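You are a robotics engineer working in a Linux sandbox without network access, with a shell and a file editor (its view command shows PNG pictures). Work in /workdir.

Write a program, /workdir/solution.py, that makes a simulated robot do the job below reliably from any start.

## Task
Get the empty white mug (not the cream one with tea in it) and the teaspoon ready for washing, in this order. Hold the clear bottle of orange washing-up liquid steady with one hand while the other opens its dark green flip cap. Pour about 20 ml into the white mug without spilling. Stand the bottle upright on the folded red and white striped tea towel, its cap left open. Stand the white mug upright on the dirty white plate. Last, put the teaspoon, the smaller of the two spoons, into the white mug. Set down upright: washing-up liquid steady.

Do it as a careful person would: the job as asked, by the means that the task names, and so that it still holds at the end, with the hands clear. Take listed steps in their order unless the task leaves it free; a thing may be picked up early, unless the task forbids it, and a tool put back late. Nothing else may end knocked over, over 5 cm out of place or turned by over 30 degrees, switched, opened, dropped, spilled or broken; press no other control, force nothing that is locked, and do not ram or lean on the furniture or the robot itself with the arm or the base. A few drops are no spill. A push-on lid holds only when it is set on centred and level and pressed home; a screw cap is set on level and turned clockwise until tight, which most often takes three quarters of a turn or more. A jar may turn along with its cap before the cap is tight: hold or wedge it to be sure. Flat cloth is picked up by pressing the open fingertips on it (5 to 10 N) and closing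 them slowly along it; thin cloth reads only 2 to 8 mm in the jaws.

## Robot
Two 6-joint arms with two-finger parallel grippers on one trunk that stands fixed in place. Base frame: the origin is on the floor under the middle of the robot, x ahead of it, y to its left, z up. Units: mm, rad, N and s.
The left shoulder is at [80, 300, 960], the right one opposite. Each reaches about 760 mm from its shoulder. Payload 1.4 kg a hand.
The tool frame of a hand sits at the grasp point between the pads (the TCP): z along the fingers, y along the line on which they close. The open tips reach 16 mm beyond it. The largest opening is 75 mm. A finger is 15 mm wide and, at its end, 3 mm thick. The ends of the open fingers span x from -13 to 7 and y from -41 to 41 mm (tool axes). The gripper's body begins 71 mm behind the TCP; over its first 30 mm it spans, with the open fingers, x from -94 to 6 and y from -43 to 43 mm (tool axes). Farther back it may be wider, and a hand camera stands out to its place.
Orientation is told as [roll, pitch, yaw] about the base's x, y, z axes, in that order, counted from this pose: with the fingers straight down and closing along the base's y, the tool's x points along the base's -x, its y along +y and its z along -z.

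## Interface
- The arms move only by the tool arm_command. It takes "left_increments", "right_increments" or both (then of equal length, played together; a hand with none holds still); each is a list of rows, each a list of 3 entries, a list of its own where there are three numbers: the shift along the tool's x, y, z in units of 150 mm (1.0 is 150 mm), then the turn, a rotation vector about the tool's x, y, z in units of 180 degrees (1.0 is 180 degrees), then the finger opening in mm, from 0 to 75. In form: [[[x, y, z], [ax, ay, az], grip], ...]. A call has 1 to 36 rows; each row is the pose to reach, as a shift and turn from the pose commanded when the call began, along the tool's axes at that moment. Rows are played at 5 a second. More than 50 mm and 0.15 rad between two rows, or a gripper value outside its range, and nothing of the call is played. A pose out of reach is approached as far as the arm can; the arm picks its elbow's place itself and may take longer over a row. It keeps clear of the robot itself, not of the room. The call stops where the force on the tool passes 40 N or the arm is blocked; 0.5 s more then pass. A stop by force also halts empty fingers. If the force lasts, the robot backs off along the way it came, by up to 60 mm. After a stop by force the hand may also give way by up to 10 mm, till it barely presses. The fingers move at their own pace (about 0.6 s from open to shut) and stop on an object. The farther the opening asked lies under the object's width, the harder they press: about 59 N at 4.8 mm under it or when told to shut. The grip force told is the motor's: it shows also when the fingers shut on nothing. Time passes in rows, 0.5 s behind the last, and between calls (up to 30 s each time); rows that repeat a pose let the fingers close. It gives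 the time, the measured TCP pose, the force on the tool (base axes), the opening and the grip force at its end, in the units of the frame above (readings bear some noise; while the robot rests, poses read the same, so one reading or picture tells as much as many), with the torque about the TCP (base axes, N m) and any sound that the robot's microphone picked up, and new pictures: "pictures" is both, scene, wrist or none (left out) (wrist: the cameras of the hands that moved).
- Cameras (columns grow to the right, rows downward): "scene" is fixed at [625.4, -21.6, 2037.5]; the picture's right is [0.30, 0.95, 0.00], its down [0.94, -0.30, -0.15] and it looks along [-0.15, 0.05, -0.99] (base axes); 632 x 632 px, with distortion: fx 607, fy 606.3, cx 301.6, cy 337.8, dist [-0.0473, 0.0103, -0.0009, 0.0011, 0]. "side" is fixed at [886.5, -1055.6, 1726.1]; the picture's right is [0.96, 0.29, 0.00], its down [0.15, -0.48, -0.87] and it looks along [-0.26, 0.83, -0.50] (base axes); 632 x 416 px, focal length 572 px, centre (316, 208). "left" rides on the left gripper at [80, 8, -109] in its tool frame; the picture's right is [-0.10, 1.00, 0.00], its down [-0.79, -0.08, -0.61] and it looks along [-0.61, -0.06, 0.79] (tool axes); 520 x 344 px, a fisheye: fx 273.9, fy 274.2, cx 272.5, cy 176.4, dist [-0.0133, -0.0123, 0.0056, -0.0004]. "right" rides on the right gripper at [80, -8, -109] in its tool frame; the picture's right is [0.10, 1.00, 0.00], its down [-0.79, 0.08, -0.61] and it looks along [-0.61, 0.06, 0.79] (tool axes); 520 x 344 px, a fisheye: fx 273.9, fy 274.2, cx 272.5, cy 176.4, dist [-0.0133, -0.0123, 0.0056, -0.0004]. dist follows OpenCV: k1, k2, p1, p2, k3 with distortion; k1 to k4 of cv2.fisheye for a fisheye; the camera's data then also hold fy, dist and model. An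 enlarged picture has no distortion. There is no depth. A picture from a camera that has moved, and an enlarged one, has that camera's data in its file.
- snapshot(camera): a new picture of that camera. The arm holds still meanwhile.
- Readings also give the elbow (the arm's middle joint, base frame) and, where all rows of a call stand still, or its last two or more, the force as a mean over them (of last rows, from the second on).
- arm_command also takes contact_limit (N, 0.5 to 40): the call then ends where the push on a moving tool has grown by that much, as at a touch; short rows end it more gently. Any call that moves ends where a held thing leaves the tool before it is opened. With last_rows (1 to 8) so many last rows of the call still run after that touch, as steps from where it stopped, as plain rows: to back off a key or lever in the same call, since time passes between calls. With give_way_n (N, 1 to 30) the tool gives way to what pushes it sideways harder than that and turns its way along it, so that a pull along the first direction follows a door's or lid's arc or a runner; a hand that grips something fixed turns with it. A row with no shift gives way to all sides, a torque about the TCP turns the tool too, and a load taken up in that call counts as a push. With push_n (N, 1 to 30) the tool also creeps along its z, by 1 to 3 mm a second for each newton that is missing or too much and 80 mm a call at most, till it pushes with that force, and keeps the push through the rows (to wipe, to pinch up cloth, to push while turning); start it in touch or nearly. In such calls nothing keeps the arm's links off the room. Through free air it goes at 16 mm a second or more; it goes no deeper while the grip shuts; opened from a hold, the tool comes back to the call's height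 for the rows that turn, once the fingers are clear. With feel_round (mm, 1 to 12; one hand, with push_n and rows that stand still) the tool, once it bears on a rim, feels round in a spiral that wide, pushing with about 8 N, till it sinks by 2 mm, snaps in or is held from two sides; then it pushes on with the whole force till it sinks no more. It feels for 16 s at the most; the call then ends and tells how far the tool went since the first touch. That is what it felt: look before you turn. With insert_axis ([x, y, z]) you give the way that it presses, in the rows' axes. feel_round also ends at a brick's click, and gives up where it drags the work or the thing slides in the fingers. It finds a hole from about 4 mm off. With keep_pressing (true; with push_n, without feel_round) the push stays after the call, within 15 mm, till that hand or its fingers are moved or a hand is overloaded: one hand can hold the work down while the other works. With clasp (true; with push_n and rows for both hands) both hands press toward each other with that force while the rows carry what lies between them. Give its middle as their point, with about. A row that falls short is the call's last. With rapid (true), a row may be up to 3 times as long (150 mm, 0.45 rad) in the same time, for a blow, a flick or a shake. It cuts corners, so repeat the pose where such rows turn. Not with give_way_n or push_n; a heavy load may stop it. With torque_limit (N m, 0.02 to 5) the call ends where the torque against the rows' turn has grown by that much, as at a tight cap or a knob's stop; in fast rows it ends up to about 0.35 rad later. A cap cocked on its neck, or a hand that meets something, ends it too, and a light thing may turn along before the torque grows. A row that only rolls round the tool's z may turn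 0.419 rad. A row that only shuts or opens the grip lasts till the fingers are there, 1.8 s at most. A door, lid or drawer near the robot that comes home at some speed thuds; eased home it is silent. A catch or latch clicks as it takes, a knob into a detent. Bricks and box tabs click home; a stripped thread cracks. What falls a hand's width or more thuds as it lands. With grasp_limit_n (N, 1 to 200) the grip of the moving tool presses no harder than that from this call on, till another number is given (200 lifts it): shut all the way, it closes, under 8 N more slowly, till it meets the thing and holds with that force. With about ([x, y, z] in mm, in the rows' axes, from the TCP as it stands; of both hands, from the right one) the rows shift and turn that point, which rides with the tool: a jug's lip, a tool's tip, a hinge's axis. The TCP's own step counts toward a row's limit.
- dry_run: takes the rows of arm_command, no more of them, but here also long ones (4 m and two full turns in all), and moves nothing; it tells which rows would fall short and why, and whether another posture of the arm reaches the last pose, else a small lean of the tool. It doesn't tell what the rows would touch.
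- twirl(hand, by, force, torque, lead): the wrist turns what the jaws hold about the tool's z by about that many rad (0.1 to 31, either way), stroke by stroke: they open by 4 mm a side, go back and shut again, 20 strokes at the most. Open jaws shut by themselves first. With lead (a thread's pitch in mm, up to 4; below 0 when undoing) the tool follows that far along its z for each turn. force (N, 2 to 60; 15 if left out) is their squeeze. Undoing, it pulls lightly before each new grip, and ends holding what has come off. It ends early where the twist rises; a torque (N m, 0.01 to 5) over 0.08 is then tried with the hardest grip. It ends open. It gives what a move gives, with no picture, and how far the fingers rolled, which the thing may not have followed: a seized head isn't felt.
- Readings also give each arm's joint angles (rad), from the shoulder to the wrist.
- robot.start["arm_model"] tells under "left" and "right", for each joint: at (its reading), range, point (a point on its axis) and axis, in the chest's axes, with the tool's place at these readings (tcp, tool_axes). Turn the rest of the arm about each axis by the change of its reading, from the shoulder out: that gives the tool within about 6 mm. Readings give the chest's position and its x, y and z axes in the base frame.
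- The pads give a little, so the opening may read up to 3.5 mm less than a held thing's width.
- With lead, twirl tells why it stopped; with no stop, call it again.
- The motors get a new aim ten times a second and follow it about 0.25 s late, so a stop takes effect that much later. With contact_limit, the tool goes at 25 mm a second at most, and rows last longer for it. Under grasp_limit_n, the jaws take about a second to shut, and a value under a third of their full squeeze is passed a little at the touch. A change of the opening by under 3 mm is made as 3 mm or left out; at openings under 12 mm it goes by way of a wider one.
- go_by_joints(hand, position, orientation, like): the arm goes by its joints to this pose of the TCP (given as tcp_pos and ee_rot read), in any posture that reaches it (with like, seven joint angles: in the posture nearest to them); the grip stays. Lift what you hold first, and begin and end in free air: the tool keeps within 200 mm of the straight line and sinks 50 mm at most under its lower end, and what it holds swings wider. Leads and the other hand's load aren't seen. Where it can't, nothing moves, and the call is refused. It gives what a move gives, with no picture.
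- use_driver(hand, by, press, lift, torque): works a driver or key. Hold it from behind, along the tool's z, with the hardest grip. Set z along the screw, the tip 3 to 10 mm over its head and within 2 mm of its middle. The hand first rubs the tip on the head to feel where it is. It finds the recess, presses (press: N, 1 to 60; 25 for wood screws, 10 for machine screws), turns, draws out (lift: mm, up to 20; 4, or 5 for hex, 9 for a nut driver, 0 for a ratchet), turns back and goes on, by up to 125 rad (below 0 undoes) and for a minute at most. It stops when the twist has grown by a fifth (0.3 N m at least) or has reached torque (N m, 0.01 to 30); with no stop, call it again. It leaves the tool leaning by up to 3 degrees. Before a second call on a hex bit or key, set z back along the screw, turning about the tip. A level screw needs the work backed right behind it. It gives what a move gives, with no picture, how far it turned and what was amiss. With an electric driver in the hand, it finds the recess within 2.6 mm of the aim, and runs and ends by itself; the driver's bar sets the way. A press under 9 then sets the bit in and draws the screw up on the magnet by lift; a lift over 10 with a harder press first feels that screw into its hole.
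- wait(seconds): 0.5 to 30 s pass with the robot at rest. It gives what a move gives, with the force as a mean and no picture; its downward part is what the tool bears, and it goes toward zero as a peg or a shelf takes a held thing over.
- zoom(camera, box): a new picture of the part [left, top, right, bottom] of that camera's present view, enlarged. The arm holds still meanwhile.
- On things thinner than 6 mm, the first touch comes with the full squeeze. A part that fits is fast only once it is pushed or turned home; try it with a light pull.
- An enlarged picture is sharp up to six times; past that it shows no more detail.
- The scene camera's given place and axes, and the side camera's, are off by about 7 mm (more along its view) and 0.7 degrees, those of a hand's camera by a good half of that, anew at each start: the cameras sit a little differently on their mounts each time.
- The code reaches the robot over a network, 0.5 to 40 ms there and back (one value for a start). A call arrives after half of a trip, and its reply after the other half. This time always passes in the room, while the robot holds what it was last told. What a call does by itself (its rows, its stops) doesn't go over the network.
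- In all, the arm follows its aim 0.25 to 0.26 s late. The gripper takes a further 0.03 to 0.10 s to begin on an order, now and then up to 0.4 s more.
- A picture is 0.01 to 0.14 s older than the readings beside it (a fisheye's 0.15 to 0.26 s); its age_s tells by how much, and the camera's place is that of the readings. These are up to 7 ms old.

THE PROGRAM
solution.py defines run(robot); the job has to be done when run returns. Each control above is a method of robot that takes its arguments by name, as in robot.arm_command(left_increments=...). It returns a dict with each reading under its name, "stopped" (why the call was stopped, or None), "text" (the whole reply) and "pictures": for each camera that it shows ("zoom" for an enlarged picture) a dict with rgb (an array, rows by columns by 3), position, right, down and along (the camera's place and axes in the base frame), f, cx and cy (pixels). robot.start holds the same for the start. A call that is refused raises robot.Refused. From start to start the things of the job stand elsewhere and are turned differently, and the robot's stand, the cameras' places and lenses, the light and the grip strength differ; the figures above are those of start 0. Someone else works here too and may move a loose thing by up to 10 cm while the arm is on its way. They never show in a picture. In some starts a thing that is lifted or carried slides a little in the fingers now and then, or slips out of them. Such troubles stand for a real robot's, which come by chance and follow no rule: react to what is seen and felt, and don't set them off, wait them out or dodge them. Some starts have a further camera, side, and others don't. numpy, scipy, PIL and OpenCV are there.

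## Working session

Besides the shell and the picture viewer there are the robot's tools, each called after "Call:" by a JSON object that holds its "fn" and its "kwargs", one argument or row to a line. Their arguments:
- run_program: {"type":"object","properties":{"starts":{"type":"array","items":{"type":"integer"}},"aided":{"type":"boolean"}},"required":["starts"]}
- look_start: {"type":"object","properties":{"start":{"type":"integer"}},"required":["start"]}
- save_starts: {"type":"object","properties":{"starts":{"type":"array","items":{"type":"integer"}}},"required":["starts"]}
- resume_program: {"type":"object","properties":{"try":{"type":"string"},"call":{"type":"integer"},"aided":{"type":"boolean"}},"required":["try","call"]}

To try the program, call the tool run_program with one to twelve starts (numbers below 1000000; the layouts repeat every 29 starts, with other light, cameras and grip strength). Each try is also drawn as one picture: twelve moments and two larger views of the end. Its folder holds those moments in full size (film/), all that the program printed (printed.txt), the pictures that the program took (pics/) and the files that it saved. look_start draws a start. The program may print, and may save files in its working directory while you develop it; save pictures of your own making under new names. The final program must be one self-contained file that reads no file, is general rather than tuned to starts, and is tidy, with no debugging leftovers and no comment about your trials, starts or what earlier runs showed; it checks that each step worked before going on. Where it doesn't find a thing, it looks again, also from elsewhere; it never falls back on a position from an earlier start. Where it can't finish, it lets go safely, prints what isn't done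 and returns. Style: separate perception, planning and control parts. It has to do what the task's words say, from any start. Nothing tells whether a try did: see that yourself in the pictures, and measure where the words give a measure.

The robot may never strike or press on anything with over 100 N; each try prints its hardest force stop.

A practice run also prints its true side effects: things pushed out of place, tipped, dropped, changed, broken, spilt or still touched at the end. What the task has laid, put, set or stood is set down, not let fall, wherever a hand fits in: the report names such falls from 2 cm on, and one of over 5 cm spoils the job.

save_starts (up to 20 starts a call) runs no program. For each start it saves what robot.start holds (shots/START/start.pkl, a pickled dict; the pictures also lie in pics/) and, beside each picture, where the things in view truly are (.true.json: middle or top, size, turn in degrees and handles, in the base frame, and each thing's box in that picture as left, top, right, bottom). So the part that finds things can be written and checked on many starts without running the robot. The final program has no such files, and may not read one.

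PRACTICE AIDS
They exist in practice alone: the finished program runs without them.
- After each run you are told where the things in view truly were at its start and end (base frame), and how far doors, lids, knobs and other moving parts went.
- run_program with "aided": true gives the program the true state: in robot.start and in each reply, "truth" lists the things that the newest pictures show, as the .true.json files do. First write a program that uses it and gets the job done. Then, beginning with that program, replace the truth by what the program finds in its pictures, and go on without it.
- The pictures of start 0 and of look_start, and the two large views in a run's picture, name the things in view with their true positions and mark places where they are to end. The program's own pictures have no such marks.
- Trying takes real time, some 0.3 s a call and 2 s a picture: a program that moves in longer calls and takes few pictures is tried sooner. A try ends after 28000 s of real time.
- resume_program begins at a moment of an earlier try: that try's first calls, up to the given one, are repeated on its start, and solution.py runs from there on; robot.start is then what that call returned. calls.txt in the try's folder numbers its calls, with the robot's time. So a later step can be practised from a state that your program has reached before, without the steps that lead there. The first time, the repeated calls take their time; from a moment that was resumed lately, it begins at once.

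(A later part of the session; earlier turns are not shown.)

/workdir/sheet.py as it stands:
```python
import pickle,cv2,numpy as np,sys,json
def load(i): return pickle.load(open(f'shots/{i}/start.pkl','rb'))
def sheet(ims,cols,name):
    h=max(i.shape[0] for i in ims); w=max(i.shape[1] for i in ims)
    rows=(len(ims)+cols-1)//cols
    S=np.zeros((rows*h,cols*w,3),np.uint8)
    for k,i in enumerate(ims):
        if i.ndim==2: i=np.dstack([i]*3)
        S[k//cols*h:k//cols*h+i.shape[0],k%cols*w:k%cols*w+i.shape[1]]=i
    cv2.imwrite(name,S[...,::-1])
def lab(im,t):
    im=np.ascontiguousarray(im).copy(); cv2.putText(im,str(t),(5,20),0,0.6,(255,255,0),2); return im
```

```bash
cd /workdir && cat dev/harness.py dev/t_plan.py dev/pt.sh dev/t_map.py dev/show.py; ls; ls runs 2>/dev/null | tail; ls scenes
```

```text
# ---- harness
import pickle,time,traceback
np.set_printoptions(precision=1,suppress=True,linewidth=200)
LOUD=0; LOG=[]; TRUTH={}
def truth_of(reply):
    for t in reply.get('truth') or []:
        k={'washing-up liquid bottle':'bottle','folded tea towel':'towel','side plate':'plate','teaspoon':'spoon','flip lid':'lid'}.get(t['name'],t['name'])
        if k=='mug' and ('tea' in str(t) or t.get('_skip')): continue
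        if k=='mug':
            if any(u is not t and u['name']=='mug' and reply['truth'].index(u)<reply['truth'].index(t) for u in reply['truth']): continue
            if 'mug' in TRUTH and length(np.subtract(t['centre'],TRUTH['mug']['centre']))>330: continue
        TRUTH[k]=t
_call=Link.call
def call(self,control,**kw):
    r=_call(self,control,**kw); truth_of(r); call.n+=1; call.t=self.readings['t']; return r
call.n=0; call.t=0; Link.call=call
def say(*a): print('[%d %.0fs]'%(call.n,call.t),*a)
_fit=View.fit
def fit(self,outline,pose,*a,**k):
    s=_fit(self,outline,pose,*a,**k); fit.last=dict(picture=self.picture,camera=self.camera,outline=outline,pose=pose,args=a,found=s.pose,score=s.score,twist=s.twist); return s
View.fit=fit
_sight=Eyes.sight
def sight(self,arm,name,*a,**k):
    before=arm.pose
    try: return _sight(self,arm,name,*a,**k)
    finally:
        L=dict(fit.last,name=name,side=arm.side,call=call.n,hand=before,lid=self.scene.lid_angle); LOG.append(L); t=L['twist']
        if L['score']<.4 or learn.chi>12 or LOUD: say('sight',arm.side,name,'%.2f'%L['score'],t[:3],np.degrees(t[3:]),'sd',np.sqrt(L['args'][0].diagonal()[:3]),'chi %.0f'%learn.chi)
Eyes.sight=sight
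def dump(): pickle.dump(LOG,open('log.pkl','wb'))
_learn=Calibration.learn
def learn(self,model,joints,s,*a,**k):
    S=self.doubt(model,joints,s.centre); learn.chi=s.twist@np.linalg.solve(np.eye(6)+s.information@S,s.information)@s.twist
    return _learn(self,model,joints,s,*a,**k)
learn.chi=-1; Calibration.learn=learn
def T(name):
    t=TRUTH.get(name,{}); return '%s@%s y%s t%s'%(name,np.array(t.get('centre',[])).astype(int),t.get('yaw'),t.get('tilt'))
def desc(p): return '(%d,%d,%d,%d)'%(*place_of(p),np.degrees(yaw_of(p)))
def hd(p): return 'y%d p%d'%(np.degrees(np.arctan2(p[1,2],p[0,2])),np.degrees(np.arcsin(-p[2,2])))
def wrapm(cls,name,after):
    old=getattr(cls,name)
    def new(self,*a,**k):
        r=old(self,*a,**k); after(self,r,*a,**k); return r
    setattr(cls,name,new)
_T=Trouble.__init__
def ti(self,*a): _T(self,*a); say('TROUBLE',*a)
Trouble.__init__=ti
wrapm(Job,'grip',lambda j,r,arm,name,g:say('gripped',arm.side,name,'NECK'*bool(by_collar(g)),hd(arm.pose),'gap',arm.gap,'miss',place_of(inverse(j.scene.poses[name]@g)@arm.pose)))
wrapm(Job,'set_down',lambda j,r,arm,spot,*a:say('set',arm.held,desc(spot),'miss',place_of(arm.pose@inverse(arm.grasp))-place_of(spot)))
LASTN={}
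def noted(e,r,name,s):
    o=LASTN.get(name); LASTN[name]=s.pose
    if r and o is not None and length(place_of(o-s.pose))<4 and s.lid in (None,0): return
    if r and o is not None and length(place_of(o-s.pose))<4 and LASTN.get('lid')==s.lid: return
    if s.lid is not None: LASTN['lid']=s.lid
    say('note' if r else 'NOTSEEN',name,desc(s.pose),'%.2f'%s.score,'' if s.lid is None else 'lid %d'%np.degrees(s.lid),T(name).split('@')[1] if name in('bottle','mug','spoon') else '')
wrapm(Eyes,'note',noted)
_sims=spoon_in_mug_score
def spoon_in_mug_score(view,mug):
    r=_sims(view,mug); fl=mug_floor(view,mug); rim=transform(mug, ring(MUG_RADIUS - 1.6, MUG_HEIGHT))
    say('inmug %.2f tint %.2f n%d'%(r,np.median(warmth(view.colours(fl))) - np.median(warmth(view.colours(rim))),len(fl))); return r
_cf=Eyes.confirm
def cf(self,name,balls):
    pic=self.picture; keep=[]
    self.picture=lambda c:(keep.append(pic(c)),keep[-1])[1]
    try: _cf(self,name,balls)
    finally:
        del self.picture; view,pose=View(keep[0]),self.scene.poses[name]; o=outline_of(name,view,pose); o=o[unhidden(view,transform(pose,o[:,0]),balls)]
        say('confirm',name,len(o),*(['%.2f/%.2f'%(view.agreement(o,pose,1.5),self.overview.agreement(o,pose,1.5))] if len(o) else []))
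Eyes.confirm=cf
_lift=Job.lift
def lift(self,arm):
    was=arm.lifted; _lift(self,arm)
    if not was: say('lifted',arm.held,'w %.1f'%arm.weight,'z',(arm.pose@inverse(arm.grasp))[2,3].round(),'gap',arm.gap)
Job.lift=lift
_wp=Eyes.watch_pouring
def wp(self,arm):
    try: _wp(self,arm)
    finally: L=dict(fit.last,name='pour',call=call.n); LOG.append(L); say('watch %.2f'%L['score'],L['twist'][:3],np.degrees(L['twist'][3:]))
Eyes.watch_pouring=wp
wrapm(Arm,'fingers',lambda a,r,o,**k:o==0 and 20<a.gap<31 and say('shut',a.gap))
_sv=Job.survey
def sv(self,*a,**k):
    r=_sv(self,*a,**k)
    if not hasattr(self,'dumped') and 'plate' in TRUTH:
        self.dumped=1; sc=self.scene; pickle.dump((dict(sc.poses),sc.clutter,sc.bare,np.r_[place_of(sc.poses['plate'])[:2]-TRUTH['plate']['centre'][:2],0]),open('scene.pkl','wb'))
    return r
Job.survey=sv
def run(robot):
    truth_of(robot.start); t0=time.process_time()
    try: j=Job(robot); j.run()
    except SystemExit: pass
    finally: dump(); say('cpu %.0f'%(time.process_time()-t0))
import sys,time,os,pickle,glob
for f in ('10_head','20_perception','30_planning','40_control','50_job'): exec(open(f'src/{f}.py').read())
from types import SimpleNamespace as NS
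np.set_printoptions(precision=2,suppress=True,linewidth=200)
def scene_of(i):
    P,c,b,off=pickle.load(open(f'scenes/sc{i}.pkl','rb'))
    return Scene(dict(P),clutter=c,bare=b),off
def desc(p): return '(%d,%d,%d)'%(*place_of(p)[:2],np.degrees(yaw_of(p)))
def hd(p): return 'y%d p%d r%d'%(np.degrees(np.arctan2(p[1,2],p[0,2])),np.degrees(np.arcsin(-p[2,2])),np.degrees(np.arctan2(p[2,1],-p[2,0])))
class FakeArm(Arm):
    joints=PARKED; gap=75.
    def __init__(self,side,off):
        Arm.__init__(self,NS(readings={'chest position':[0,0,960]}),side); self.model.offset=off; self.width=None
    def follow(self,path,pace=STEADY,weight=None,**k): self.joints=path[-1]
    def beat(self,poses): self.joints=self.model.solve(poses[-1])[0]
    def fingers(self,o,**k): self.opening=o; self.gap=o if o>0 else self.width
    def touch_down(self,pose,*a,**k): self.glide(pose)
class FakeEyes:
    def __init__(self,sc): self.scene=sc; self.calibration=NS(loosen=lambda *a:0,reset=lambda *a:0)
    def sight(self,arm,part,*a,**k): arm.width=dict(bottle=45,cap=28,mug=6,spoon=8,plate=0)[part]
    def __getattr__(self,n): return lambda *a,**k:True
class Sim(Job):
    def __init__(self,sc,off):
        self.link=NS(call=lambda *a,**k:0)
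        self.arms=[FakeArm(s,off) for s in ('left','right')]; self.eyes=FakeEyes(sc); self.scene=sc; self.planner=Planner(sc,self.arms); self.pours=0; self.log=[]
    def grip(self,arm,name,grasp):
        Job.grip(self,arm,name,grasp); self.log.append(f'{arm.side[0].upper()}:{name[0]} {hd(arm.pose)}'+(' x%d s%d'%(transform(grasp@TIP_CORNER,[0,0,0])[0],np.degrees(np.arcsin(grasp[2,1]))) if name=='spoon' else ' NECK'*bool(by_collar(grasp))))
    def put_spoon_in(self): Job.put_spoon_in(self); self.scene.spoon_in_mug=True
    def set_down(self,arm,spot,*a):
        Job.set_down(self,arm,spot,*a); n=arm.held; s={'bottle':'towel','mug':'plate'}.get(n)
        self.log.append('ON-%d|'%self.scene.distance(n,s) if s and self.scene.distance(n,s)<60 else 'at'+desc(spot))
    def hold(self,name,task,then=None):
        arm,plan=Job.hold(self,name,task,then); m=task(arm,arm.grasp).merit
        if name=='spoon': self.log.append('IN lean%d h%d %s'%(np.degrees(plan[1]),plan[3],hd(spoon_in_mug(self.scene.poses['mug'],*plan)[1]@arm.grasp)))
        self.log.append('[%.1f]'%m); return arm,plan
def sim(sc,off,only=None):
    j=Sim(sc,off)
    try:
        if only in('spoon',):
            sc.poses['mug']=standing(*place_of(sc.poses['plate'])[:2],yaw_of(sc.poses['mug']),WORKTOP+6); sc.poses['bottle']=standing(*place_of(sc.poses['towel'])[:2],0,WORKTOP+16); j.put_spoon_in()
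        else:
            j.calibrate()
            while j.undone(): j.undone()[0][1]()
    except Trouble as t: j.log.append('FAIL '+str(t))
    return ' '.join(j.log)
def jiggle(sc,seed):
    r=np.random.default_rng(seed); P=Planner(sc,[])
    for n in ('bottle','mug','spoon'):
        for k in range(200):
            p=standing(*(place_of(sc.poses[n])[:2]+r.uniform(-70,70,2)),r.uniform(-np.pi,np.pi)); f=placed(p,BALLS[n]*[1,1,0,1])
            if (look_up(sc.bare,cells(f))-f[:,3]).min()>10 and P.room(f,(n,),floor=500)>25: sc.poses[n]=p; break
if __name__=='__main__':
  only=os.environ.get('ONLY')
  for i in map(int,sys.argv[1:]):
    sc,off=scene_of(i%100)
    if i>=100: jiggle(sc,i)
    t0=time.time(); d=desc(sc.poses['spoon'])+desc(sc.poses['plate']) if only else ''; r=sim(sc,off,only); print(i,d,r,'%.0fs'%(time.time()-t0),flush=True)
#!/bin/bash
cd /workdir; export PYTHONPATH=$PYTHONPATH:. OMP_NUM_THREADS=1 OPENBLAS_NUM_THREADS=1
echo "$@" | xargs -n 3 -P 2 python3 dev/t_plan.py 2>&1 | sort -n
exec(open('dev/t_plan.py').read().split("if __name__")[0])
from sheet import *
def draw(sc,text='',extra=()):
    im=np.zeros(GRID.shape[:2]+(3,),np.uint8); im[sc.bare>0]=(70,70,70); im[sc.clutter==0]=(200,60,60)
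    for n,p in sc.poses.items():
        cv2.fillConvexPoly(im,cv2.convexHull(np.int32(cells(hull_of(n,p)))),dict(bottle=(255,160,0),mug=(255,255,255),plate=(160,160,200),towel=(200,120,160),spoon=(0,255,255))[n])
    b=sc.poses['bottle']; cv2.line(im,*[tuple(np.int32(cells(transform(b,q)))) for q in ([0,0,0],[0,-50,0])],(0,255,0),2)
    for y in (-300,300): cv2.circle(im,tuple(np.int32(cells(np.array([60,y])))),370,(0,90,200),1); cv2.circle(im,tuple(np.int32(cells(np.array([60,y])))),10,(0,90,200),-1)
    for p in extra: cv2.circle(im,tuple(np.int32(cells(p))),1,(0,255,0),-1)
    return lab(np.ascontiguousarray(im[100:600,100:850][::-1,::-1]),text)
if __name__=='__main__': sheet([draw(scene_of(int(i))[0],i) for i in sys.argv[1:]],2,'view/a.png')
import sys,glob
for f in ('10_head','20_perception'): exec(open(f'src/{f}.py').read())
from sheet import *
def logs(pats):
    out=[]
    for p in pats:
        for f in sorted(glob.glob(f'runs/{p}*/log.pkl')):
            out+=[dict(L,run=f.split('/')[1].replace('_start','/')) for L in pickle.load(open(f,'rb'))]
    return out
def draw(L,found=None,outline=None,text=None,size=316,rad_=None):
    v=View(L['picture'],L['camera']); o=L['outline']; c=transform(L['pose'],o.mean((0,1))); h=rad_ or min(v.size[1]/2,max(30*v.scale(c),0.8*np.ptp(v.project(transform(L['pose'],o[:,0])),axis=0).max()))
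    u=v.project(c); k=size/(2*h); M=np.array([[k,0,size/2-k*u[0]],[0,k,size/2-k*u[1]]]); im=cv2.warpAffine(L['picture']['rgb'],M,(size,size),flags=cv2.INTER_CUBIC); im=np.uint8(255*(im/255.)**.7)
    for P,oo,col in ((L['pose'],o,(255,0,255)),(L['found'] if found is None else found,o if outline is None else outline,(0,255,0))):
        for p in v.project(transform(P,oo[::2,0])): cv2.circle(im,tuple(np.int32(M@[*p,1]+.5)),1,col,-1)
    return lab(im,text or '%s c%d %.2f'%(L['run'],L['call'],L['score']))
if __name__=='__main__':
    Ls=[L for L in logs(sys.argv[2:]) if sys.argv[1] in ('all',L['name'])]
    sheet([draw(L) for L in Ls[:20]],5,'view/a.png')
dev
mk.sh
pics
pics.py
runs
scenes
sheet.py
shots
solution.py
src
start0
view
026_start4
026_start9
027_start14
028_start13
028_start14
028_start17
028_start5
029_start13
029_start18
029_start7
sc0.pkl
sc1.pkl
sc10.pkl
sc11.pkl
sc12.pkl
sc13.pkl
sc14.pkl
sc15.pkl
sc16.pkl
sc17.pkl
sc18.pkl
sc19.pkl
sc2.pkl
sc3.pkl
sc4.pkl
sc5.pkl
sc6.pkl
sc7.pkl
sc8.pkl
sc9.pkl
```

```bash
cd /workdir && cat pics.py sheet.py; for r in 028_start14 028_start5; do ls runs/$r runs/$r/pics | tr '\n' ' '; echo; cat runs/$r/printed.txt | tail -15; done; cat dev/t_mug.py
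```

```text
import sys,glob,os
from sheet import *
d=sys.argv[1]
if not os.path.isdir(d): d=sorted(glob.glob('runs/'+d+'*'))[-1]
cols=int(sys.argv[2]); fs=sorted(glob.glob(d+'/pics/*.png'))
fs=[f for f in fs if not os.path.basename(f).startswith('000')]
sel=sys.argv[3:] 
if sel:
    out=[]
    for x in sel:
        if ':' in x: a,b=x.split(':'); out+=[f for f in fs if int(a or 0)<=int(os.path.basename(f).split('_')[0])<=int(b or 9999)]
        else: out+=[f for f in fs if x in os.path.basename(f)]
    fs=out
ims=[lab(cv2.imread(f)[...,::-1],os.path.basename(f)[:-4]) for f in fs]
print(len(ims)); sheet(ims,cols,'view/a.png')
im=cv2.imread('view/a.png'); s=min(1,1900/max(im.shape[:2])); cv2.imwrite('view/a.png',cv2.resize(im,None,fx=s,fy=s,interpolation=cv2.INTER_AREA))
import pickle,cv2,numpy as np,sys,json
def load(i): return pickle.load(open(f'shots/{i}/start.pkl','rb'))
def sheet(ims,cols,name):
    h=max(i.shape[0] for i in ims); w=max(i.shape[1] for i in ims)
    rows=(len(ims)+cols-1)//cols
    S=np.zeros((rows*h,cols*w,3),np.uint8)
    for k,i in enumerate(ims):
        if i.ndim==2: i=np.dstack([i]*3)
        S[k//cols*h:k//cols*h+i.shape[0],k%cols*w:k%cols*w+i.shape[1]]=i
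    cv2.imwrite(name,S[...,::-1])
def lab(im,t):
    im=np.ascontiguousarray(im).copy(); cv2.putText(im,str(t),(5,20),0,0.6,(255,255,0),2); return im
runs/028_start14: calls.txt film film.png log.pkl pics printed.txt scene.pkl solution.py  runs/028_start14/pics: 000_left.json 000_left.png 000_right.json 000_right.png 000_scene.json 000_scene.png 000_side.json 000_side.png 006_scene.json 006_scene.png 007_zoom.json 007_zoom.png 008_zoom.json 008_zoom.png 009_zoom.json 009_zoom.png 013_left.json 013_left.png 018_right.json 018_right.png 021_scene.json 021_scene.png 022_zoom.json 022_zoom.png 023_zoom.json 023_zoom.png 024_zoom.json 024_zoom.png 028_left.json 028_left.png 033_right.json 033_right.png 036_scene.json 036_scene.png 037_zoom.json 037_zoom.png 038_zoom.json 038_zoom.png 039_zoom.json 039_zoom.png 043_left.json 043_left.png 048_right.json 048_right.png 051_scene.json 051_scene.png 052_zoom.json 052_zoom.png 053_zoom.json 053_zoom.png 054_zoom.json 054_zoom.png 058_left.json 058_left.png 063_right.json 063_right.png 066_scene.json 066_scene.png 067_zoom.json 067_zoom.png 068_zoom.json 068_zoom.png 069_zoom.json 069_zoom.png 073_left.json 073_left.png 078_right.json 078_right.png 085_left.json 085_left.png 088_left.json 088_left.png 107_scene.json 107_scene.png 108_zoom.json 108_zoom.png 109_zoom.json 109_zoom.png 110_zoom.json 110_zoom.png 111_zoom.json 111_zoom.png 116_right.json 116_right.png 119_right.json 119_right.png 139_scene.json 139_scene.png 140_zoom.json 140_zoom.png 141_zoom.json 141_zoom.png 142_zoom.json 142_zoom.png 147_right.json 147_right.png 150_right.json 150_right.png 160_right.json 160_right.png 162_right.json 162_right.png 163_zoom.json 163_zoom.png 165_right.json 165_right.png 166_zoom.json 166_zoom.png 168_right.json 168_right.png 169_zoom.json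 169_zoom.png 174_zoom.json 174_zoom.png 
[117 181s] note spoon (466,-358,899,172) 0.65  spoon@[ 467 -366  907] y173.0 t0
[125 195s] spoon grasp x-39 s0 y-6 p80
[127 198s] 2 [-0.  -0.1 -1. ] [ 6.8 -1.2  0.2]
[128 199s] -4 [ 0.6  1.8 -2.8] [ 0.2 -0.1  0.2]
[129 200s] -10 [-0.5 -0.1 -3.7] [ 5.6 -0.9  5.2]
[130 201s] -16 [-0.3 -0.  -4.2] [-1.6  0.5  7.5]
[131 202s] -22 [-0.1 -0.1 -4.1] [ 5.4 -0.8 10.9]
[132 203s] shut 7.4
[132 203s] after [ 0.4 -0.2 -3.6] [ 1.6 -0.3  8.6]
[134 205s] lifted spoon w 0.0 z 932.0 gap 7.4
[136 205s] lifted gap 7.4 model [ 471.2 -364.9  939.3] yaw 173 tilt 0 spoon@[ 466 -366  943] y172.0 t2
[139 209s] over gap 7.4 model [ 549.1 -215.6 1091.1] yaw 179 tilt 79 spoon@[ 538 -216 1097] y177.0 t78
[142 212s] inside gap 7.4 model [ 542.5 -215.6  990.4] yaw -178 tilt 79 spoon@[ 533 -218  997] y178.0 t78
[146 217s] spoon@[ 548 -218  976] y179.0 t65 mug@[ 537 -202  954] y62.0 t0
[146 217s] cpu 60
runs/028_start5: calls.txt film film.png log.pkl pics printed.txt scene.pkl solution.py  runs/028_start5/pics: 000_left.json 000_left.png 000_right.json 000_right.png 000_scene.json 000_scene.png 000_side.json 000_side.png 006_scene.json 006_scene.png 007_zoom.json 007_zoom.png 008_zoom.json 008_zoom.png 009_zoom.json 009_zoom.png 013_left.json 013_left.png 018_right.json 018_right.png 024_left.json 024_left.png 028_left.json 028_left.png 054_scene.json 054_scene.png 055_zoom.json 055_zoom.png 056_zoom.json 056_zoom.png 057_zoom.json 057_zoom.png 058_zoom.json 058_zoom.png 064_right.json 064_right.png 067_right.json 067_right.png 080_right.json 080_right.png 083_right.json 083_right.png 084_zoom.json 084_zoom.png 091_right.json 091_right.png 092_zoom.json 092_zoom.png 095_right.json 095_right.png 096_zoom.json 096_zoom.png 101_zoom.json 101_zoom.png 
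[48 69s] note spoon (560,-386,900,14) 0.60  spoon@[ 564 -403  907] y14.0 t0
[58 87s] spoon grasp x-33 s0 y13 p55
[60 89s] 2 [1.  0.4 3. ] [ 0.2 -0.8  2.9]
[61 90s] -4 [ 1.1 -0.5 -0.3] [ 3.  -0.7  4.9]
[62 91s] -10 [ 1.5 -1.   0.1] [ 0.2 -1.1  6.9]
[63 92s] -16 [ 1.7  0.7 -0.7] [-0.1 -1.5  8.1]
[64 94s] -22 [ 2.1  0.6 -0.3] [-1.  -0.7 11.6]
[65 95s] shut 6.7
[65 95s] after [10.3  2.7 -1.5] [-1.3  0.5  6.7]
[68 98s] lifted spoon w 0.0 z 932.0 gap 6.7
[70 98s] lifted gap 6.7 model [ 573.4 -394.   939.1] yaw 14 tilt 0 spoon@[ 563 -402  938] y15.0 t7
[77 106s] over gap 6.7 model [ 498.5 -185.7 1093.8] yaw 44 tilt 90 spoon@[ 488 -187 1095] y23.0 t93
[80 109s] inside gap 6.7 model [ 502.6 -181.2  994.8] yaw 43 tilt 90 spoon@[ 492 -183  996] y22.0 t93
[84 117s] spoon@[ 489 -202  978] y58.0 t70 mug@[550 346 983] y145.0 t3
[84 117s] cpu 18
exec(open('src/10_head.py').read()); exec(open('src/20_perception.py').read())
from dev.looks import look
for i in range(20):
    d=look(i); view=View(d['scene']); plate,_=find_plate(view)
    white = np.median(view.colours(transform(plate, ring(PLATE_RADIUS - 9, PLATE_RIM - 3))), 0)
    scores, _ = match_map(brightness(view.colours(grid_points(MUG_HEIGHT))), [stencil(ring(MUG_RADIUS, 0))]); s=f'{i:2d}'
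    for cell in peaks(scores, 4):
        mug = standing(*GRID[cell]); mug,a=view.fit(rim_outline()[:48],mug,(4,4,0,0))
        rim, wall = (view.colours(transform(mug, ring(radius, MUG_HEIGHT))) - white for radius in (37, 20))
        s+=' |%s %.2f %.2f w%5.2f b%5.2f in%5.2f'%('*' if length(GRID[cell]-d['T']['mug'][:2])<45 else ' ',scores[cell],a,np.median(warmth(rim)),np.median(brightness(rim)),np.percentile(brightness(wall), 25))
    print(s)
```

```bash
cd /workdir && export PYTHONPATH=$PYTHONPATH:. && python3 -c "
from sheet import *
fs=['028_start14/pics/141_zoom','028_start14/pics/174_zoom','028_start5/pics/056_zoom','028_start5/pics/101_zoom']
import glob
ims=[lab(cv2.resize(cv2.imread('runs/'+f+'.png')[...,::-1],(420,420)),f) for f in fs]
for r in ('029_start7','029_start13','029_start18'):
    print(r); print(open('runs/'+r+'/printed.txt').read()[-1800:])
sheet(ims,4,'view/a.png')"
```

```text
029_start7
[150 218s] set bottle (484,202,900,-167) miss [ 3.6  1.4 -1.3]
[155 226s] note bottle (485,200,899,-171) 0.57 lid 145 [ 476  205 1007] y-170.0 t0
[157 226s] inmug 0.49 tint 0.03 n123
[165 238s] sight left bottle 0.59 [ 7.5 -0.   0.4] [-3.1 -0.7  2.2] sd [4.4 4.6 3.5] chi 13
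[171 245s] gripped left bottle  y8 p0 gap 45.5 miss [ 0.4 -0.5 -0.7]
[174 249s] lifted bottle w 3.0 z 933.0 gap 45.5
[176 250s] confirm mug 96 0.79/0.79
[178 254s] watch 0.43 [-5.3 -3.4  1.9] [-3.5  1.5  2.4]
[182 264s] inmug 0.57 tint 0.42 n123
[184 268s] confirm towel 57 0.57/0.57
[191 276s] set bottle (778,113,916,168) miss [ 1.5 -2.4 -1.2]
[196 284s] note bottle (779,113,916,170) 0.62 lid 145 [ 773  113 1023] y170.0 t0
[198 284s] inmug 0.60 tint 0.41 n123
[198 284s] TROUBLE no hand can take the mug where it is
Looking again, as no hand can take the mug where it is.
[205 293s] inmug 0.60 tint 0.42 n123
[213 309s] TROUBLE no hand can take the mug where it is
Looking again, as no hand can take the mug where it is.
[217 309s] inmug 0.60 tint 0.41 n123
[225 324s] TROUBLE no hand can take the mug where it is
Looking again, as no hand can take the mug where it is.
[232 329s] inmug 0.60 tint 0.41 n123
[240 345s] TROUBLE no hand can take the mug where it is
Looking again, as no hand can take the mug where it is.
[244 345s] inmug 0.60 tint 0.42 n123
[252 361s] TROUBLE no hand can take the mug where it is
Looking again, as no hand can take the mug where it is.
[259 366s] inmug 0.58 tint 0.42 n123
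[267 382s] TROUBLE no hand can take the mug where it is
Looking again, as no hand can take the mug where it is.
[271 382s] inmug 0.59 tint 0.42 n123
[279 396s] TROUBLE no hand can take the mug where it is
Looking again, as no hand can take the mug where it is.
Not done: stand the mug on the plate
[282 401s] cpu 59

029_start13
[5 9s] note plate (539,-119,900,0) 0.72  
[5 9s] note towel (752,4,900,75) 0.93  
[6 9s] note bottle (483,157,899,69) 0.58 lid 0 [ 472  160 1007] y71.0 t0
[7 9s] note mug (608,282,899,-168) 0.93  [577 282 947] y-168.0 t0
[8 9s] inmug 0.56 tint 0.09 n54
[32 47s] gripped right bottle  y69 p0 gap 45.5 miss [ 1.9 -1.3 -0.8]
[36 52s] lifted bottle w 3.0 z 931.0 gap 45.5
[46 64s] set bottle (508,46,900,86) miss [ 2.5  1.7 -2.5]
[61 80s] shut 28.8
[68 99s] note bottle (494,43,899,87) 0.55 lid 145 [ 488   46 1008] y88.0 t3
[68 99s] TROUBLE no hold on the bottle would serve
Looking again, as no hold on the bottle would serve.
[73 107s] note bottle (505,45,899,87) 0.55 lid 145 [ 493   48 1007] y89.0 t0
[75 107s] inmug 0.56 tint 0.09 n54
[83 123s] TROUBLE no hold on the bottle would serve
Looking again, as no hold on the bottle would serve.
[87 123s] inmug 0.56 tint 0.09 n54
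[95 138s] TROUBLE no hold on the bottle would serve
Looking again, as no hold on the bottle would serve.
[99 138s] inmug 0.56 tint 0.09 n54
[107 153s] TROUBLE no hold on the bottle would serve
Looking again, as no hold on the bottle would serve.
[111 153s] inmug 0.56 tint 0.09 n54
[119 169s] TROUBLE no hold on the bottle would serve
Looking again, as no hold on the bottle would serve.
[123 169s] inmug 0.55 tint 0.09 n54
[131 184s] TROUBLE no hold on the bottle would serve
Looking again, as no hold on the bottle would serve.
[135 184s] inmug 0.57 tint 0.09 n54
[143 198s] TROUBLE no hold on the bottle would serve
Looking again, as no hold on the bottle would serve.
[147 198s] inmug 0.56 tint 0.08 n54
[155 213s] TROUBLE no hold on the bottle would serve
Looking again, as no hold on the bottle would serve.
Not done: pour into the mug; stand the bottle on the towel; stand the mug on the plate
[155 213s] cpu 49

029_start18
00,66) miss [ 5.1  2.2 -3. ]
[42 63s] sight left bottle 0.39 [-9.6  2.8 -5.6] [ 0.7 -0.2 -3.3] sd [17.1 12.9 21.1] chi 2
[51 72s] shut 27.5
[58 91s] note bottle (531,-188,899,61) 0.49 lid 145 [ 532 -184 1008] y62.0 t3
[59 94s] lifted bottle w 3.0 z 936.0 gap 45.5
[61 96s] confirm mug 96 0.75/0.75
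[63 99s] watch 0.44 [ 9.9 -3.6  2.7] [-1.4  2.3 -3.8]
[68 111s] inmug 0.52 tint 1.39 n96
[70 117s] confirm towel 41 0.38/0.39
[75 122s] set bottle (582,-616,916,-15) miss [ 2.9 -2.1 10.5]
[80 129s] note bottle (576,-610,915,-23) 0.53 lid 145 [ 579 -605 1023] y-22.0 t0
[82 129s] inmug 0.57 tint 1.40 n96
[82 129s] TROUBLE no hand can take the mug where it is
Looking again, as no hand can take the mug where it is.
[86 129s] inmug 0.55 tint 1.41 n96
[90 145s] TROUBLE no hand can take the mug where it is
Looking again, as no hand can take the mug where it is.
[94 145s] inmug 0.56 tint 1.41 n96
[98 156s] TROUBLE no hand can take the mug where it is
Looking again, as no hand can take the mug where it is.
[102 156s] inmug 0.55 tint 1.41 n96
[106 168s] TROUBLE no hand can take the mug where it is
Looking again, as no hand can take the mug where it is.
[110 168s] inmug 0.55 tint 1.41 n96
[114 179s] TROUBLE no hand can take the mug where it is
Looking again, as no hand can take the mug where it is.
[118 179s] inmug 0.57 tint 1.41 n96
[122 190s] TROUBLE no hand can take the mug where it is
Looking again, as no hand can take the mug where it is.
[126 190s] inmug 0.55 tint 1.40 n96
[130 201s] TROUBLE no hand can take the mug where it is
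Looking again, as no hand can take the mug where it is.
[134 201s] inmug 0.58 tint 1.40 n96
[138 212s] TROUBLE no hand can take the mug where it is
Looking again, as no hand can take the mug where it is.
Not done: stand the mug on the plate
[138 212s] cpu 49
```

View /workdir/view/a.png

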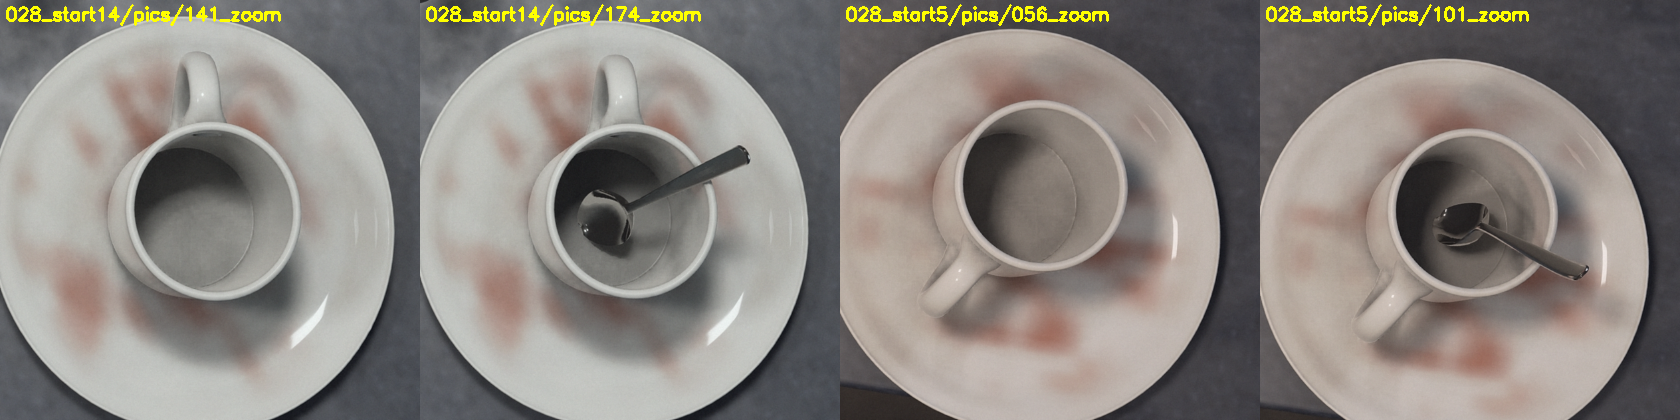

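```bash
cd /workdir && export PYTHONPATH=$PYTHONPATH:. && python3 dev/t_map.py 0 2 7 13 && cp view/a.png view/b.png && python3 -c "
from sheet import *
sheet([lab(load(i)['pictures']['scene']['rgb'],i) for i in (0,2,7,13)],2,'view/a.png')"; cat shots/0/pics/*scene.true.json | python3 -c "
import json,sys
d=json.load(sys.stdin)
for t in (d if isinstance(d,list) else d.get('things',d)): print({k:t[k] for k in t if k in('name','size')})"
```

```text
{'name': 'washing-up liquid bottle', 'size': [82.0, 46.0, 214.0]}
{'name': 'flip lid'}
{'name': 'mug', 'size': [116.0, 78.0, 95.0]}
{'name': 'folded tea towel', 'size': [158.0, 164.0, 17.0]}
{'name': 'side plate', 'size': [200.0, 197.0, 20.0]}
{'name': 'teaspoon', 'size': [140.0, 29.0, 14.0]}
{'name': 'cutlery drawer'}
{'name': 'tumbler', 'size': [80.0, 78.0, 92.0]}
{'name': 'food cupboard door'}
{'name': 'utensil drawer'}
{'name': 'mug', 'size': [116.0, 78.0, 95.0]}
```

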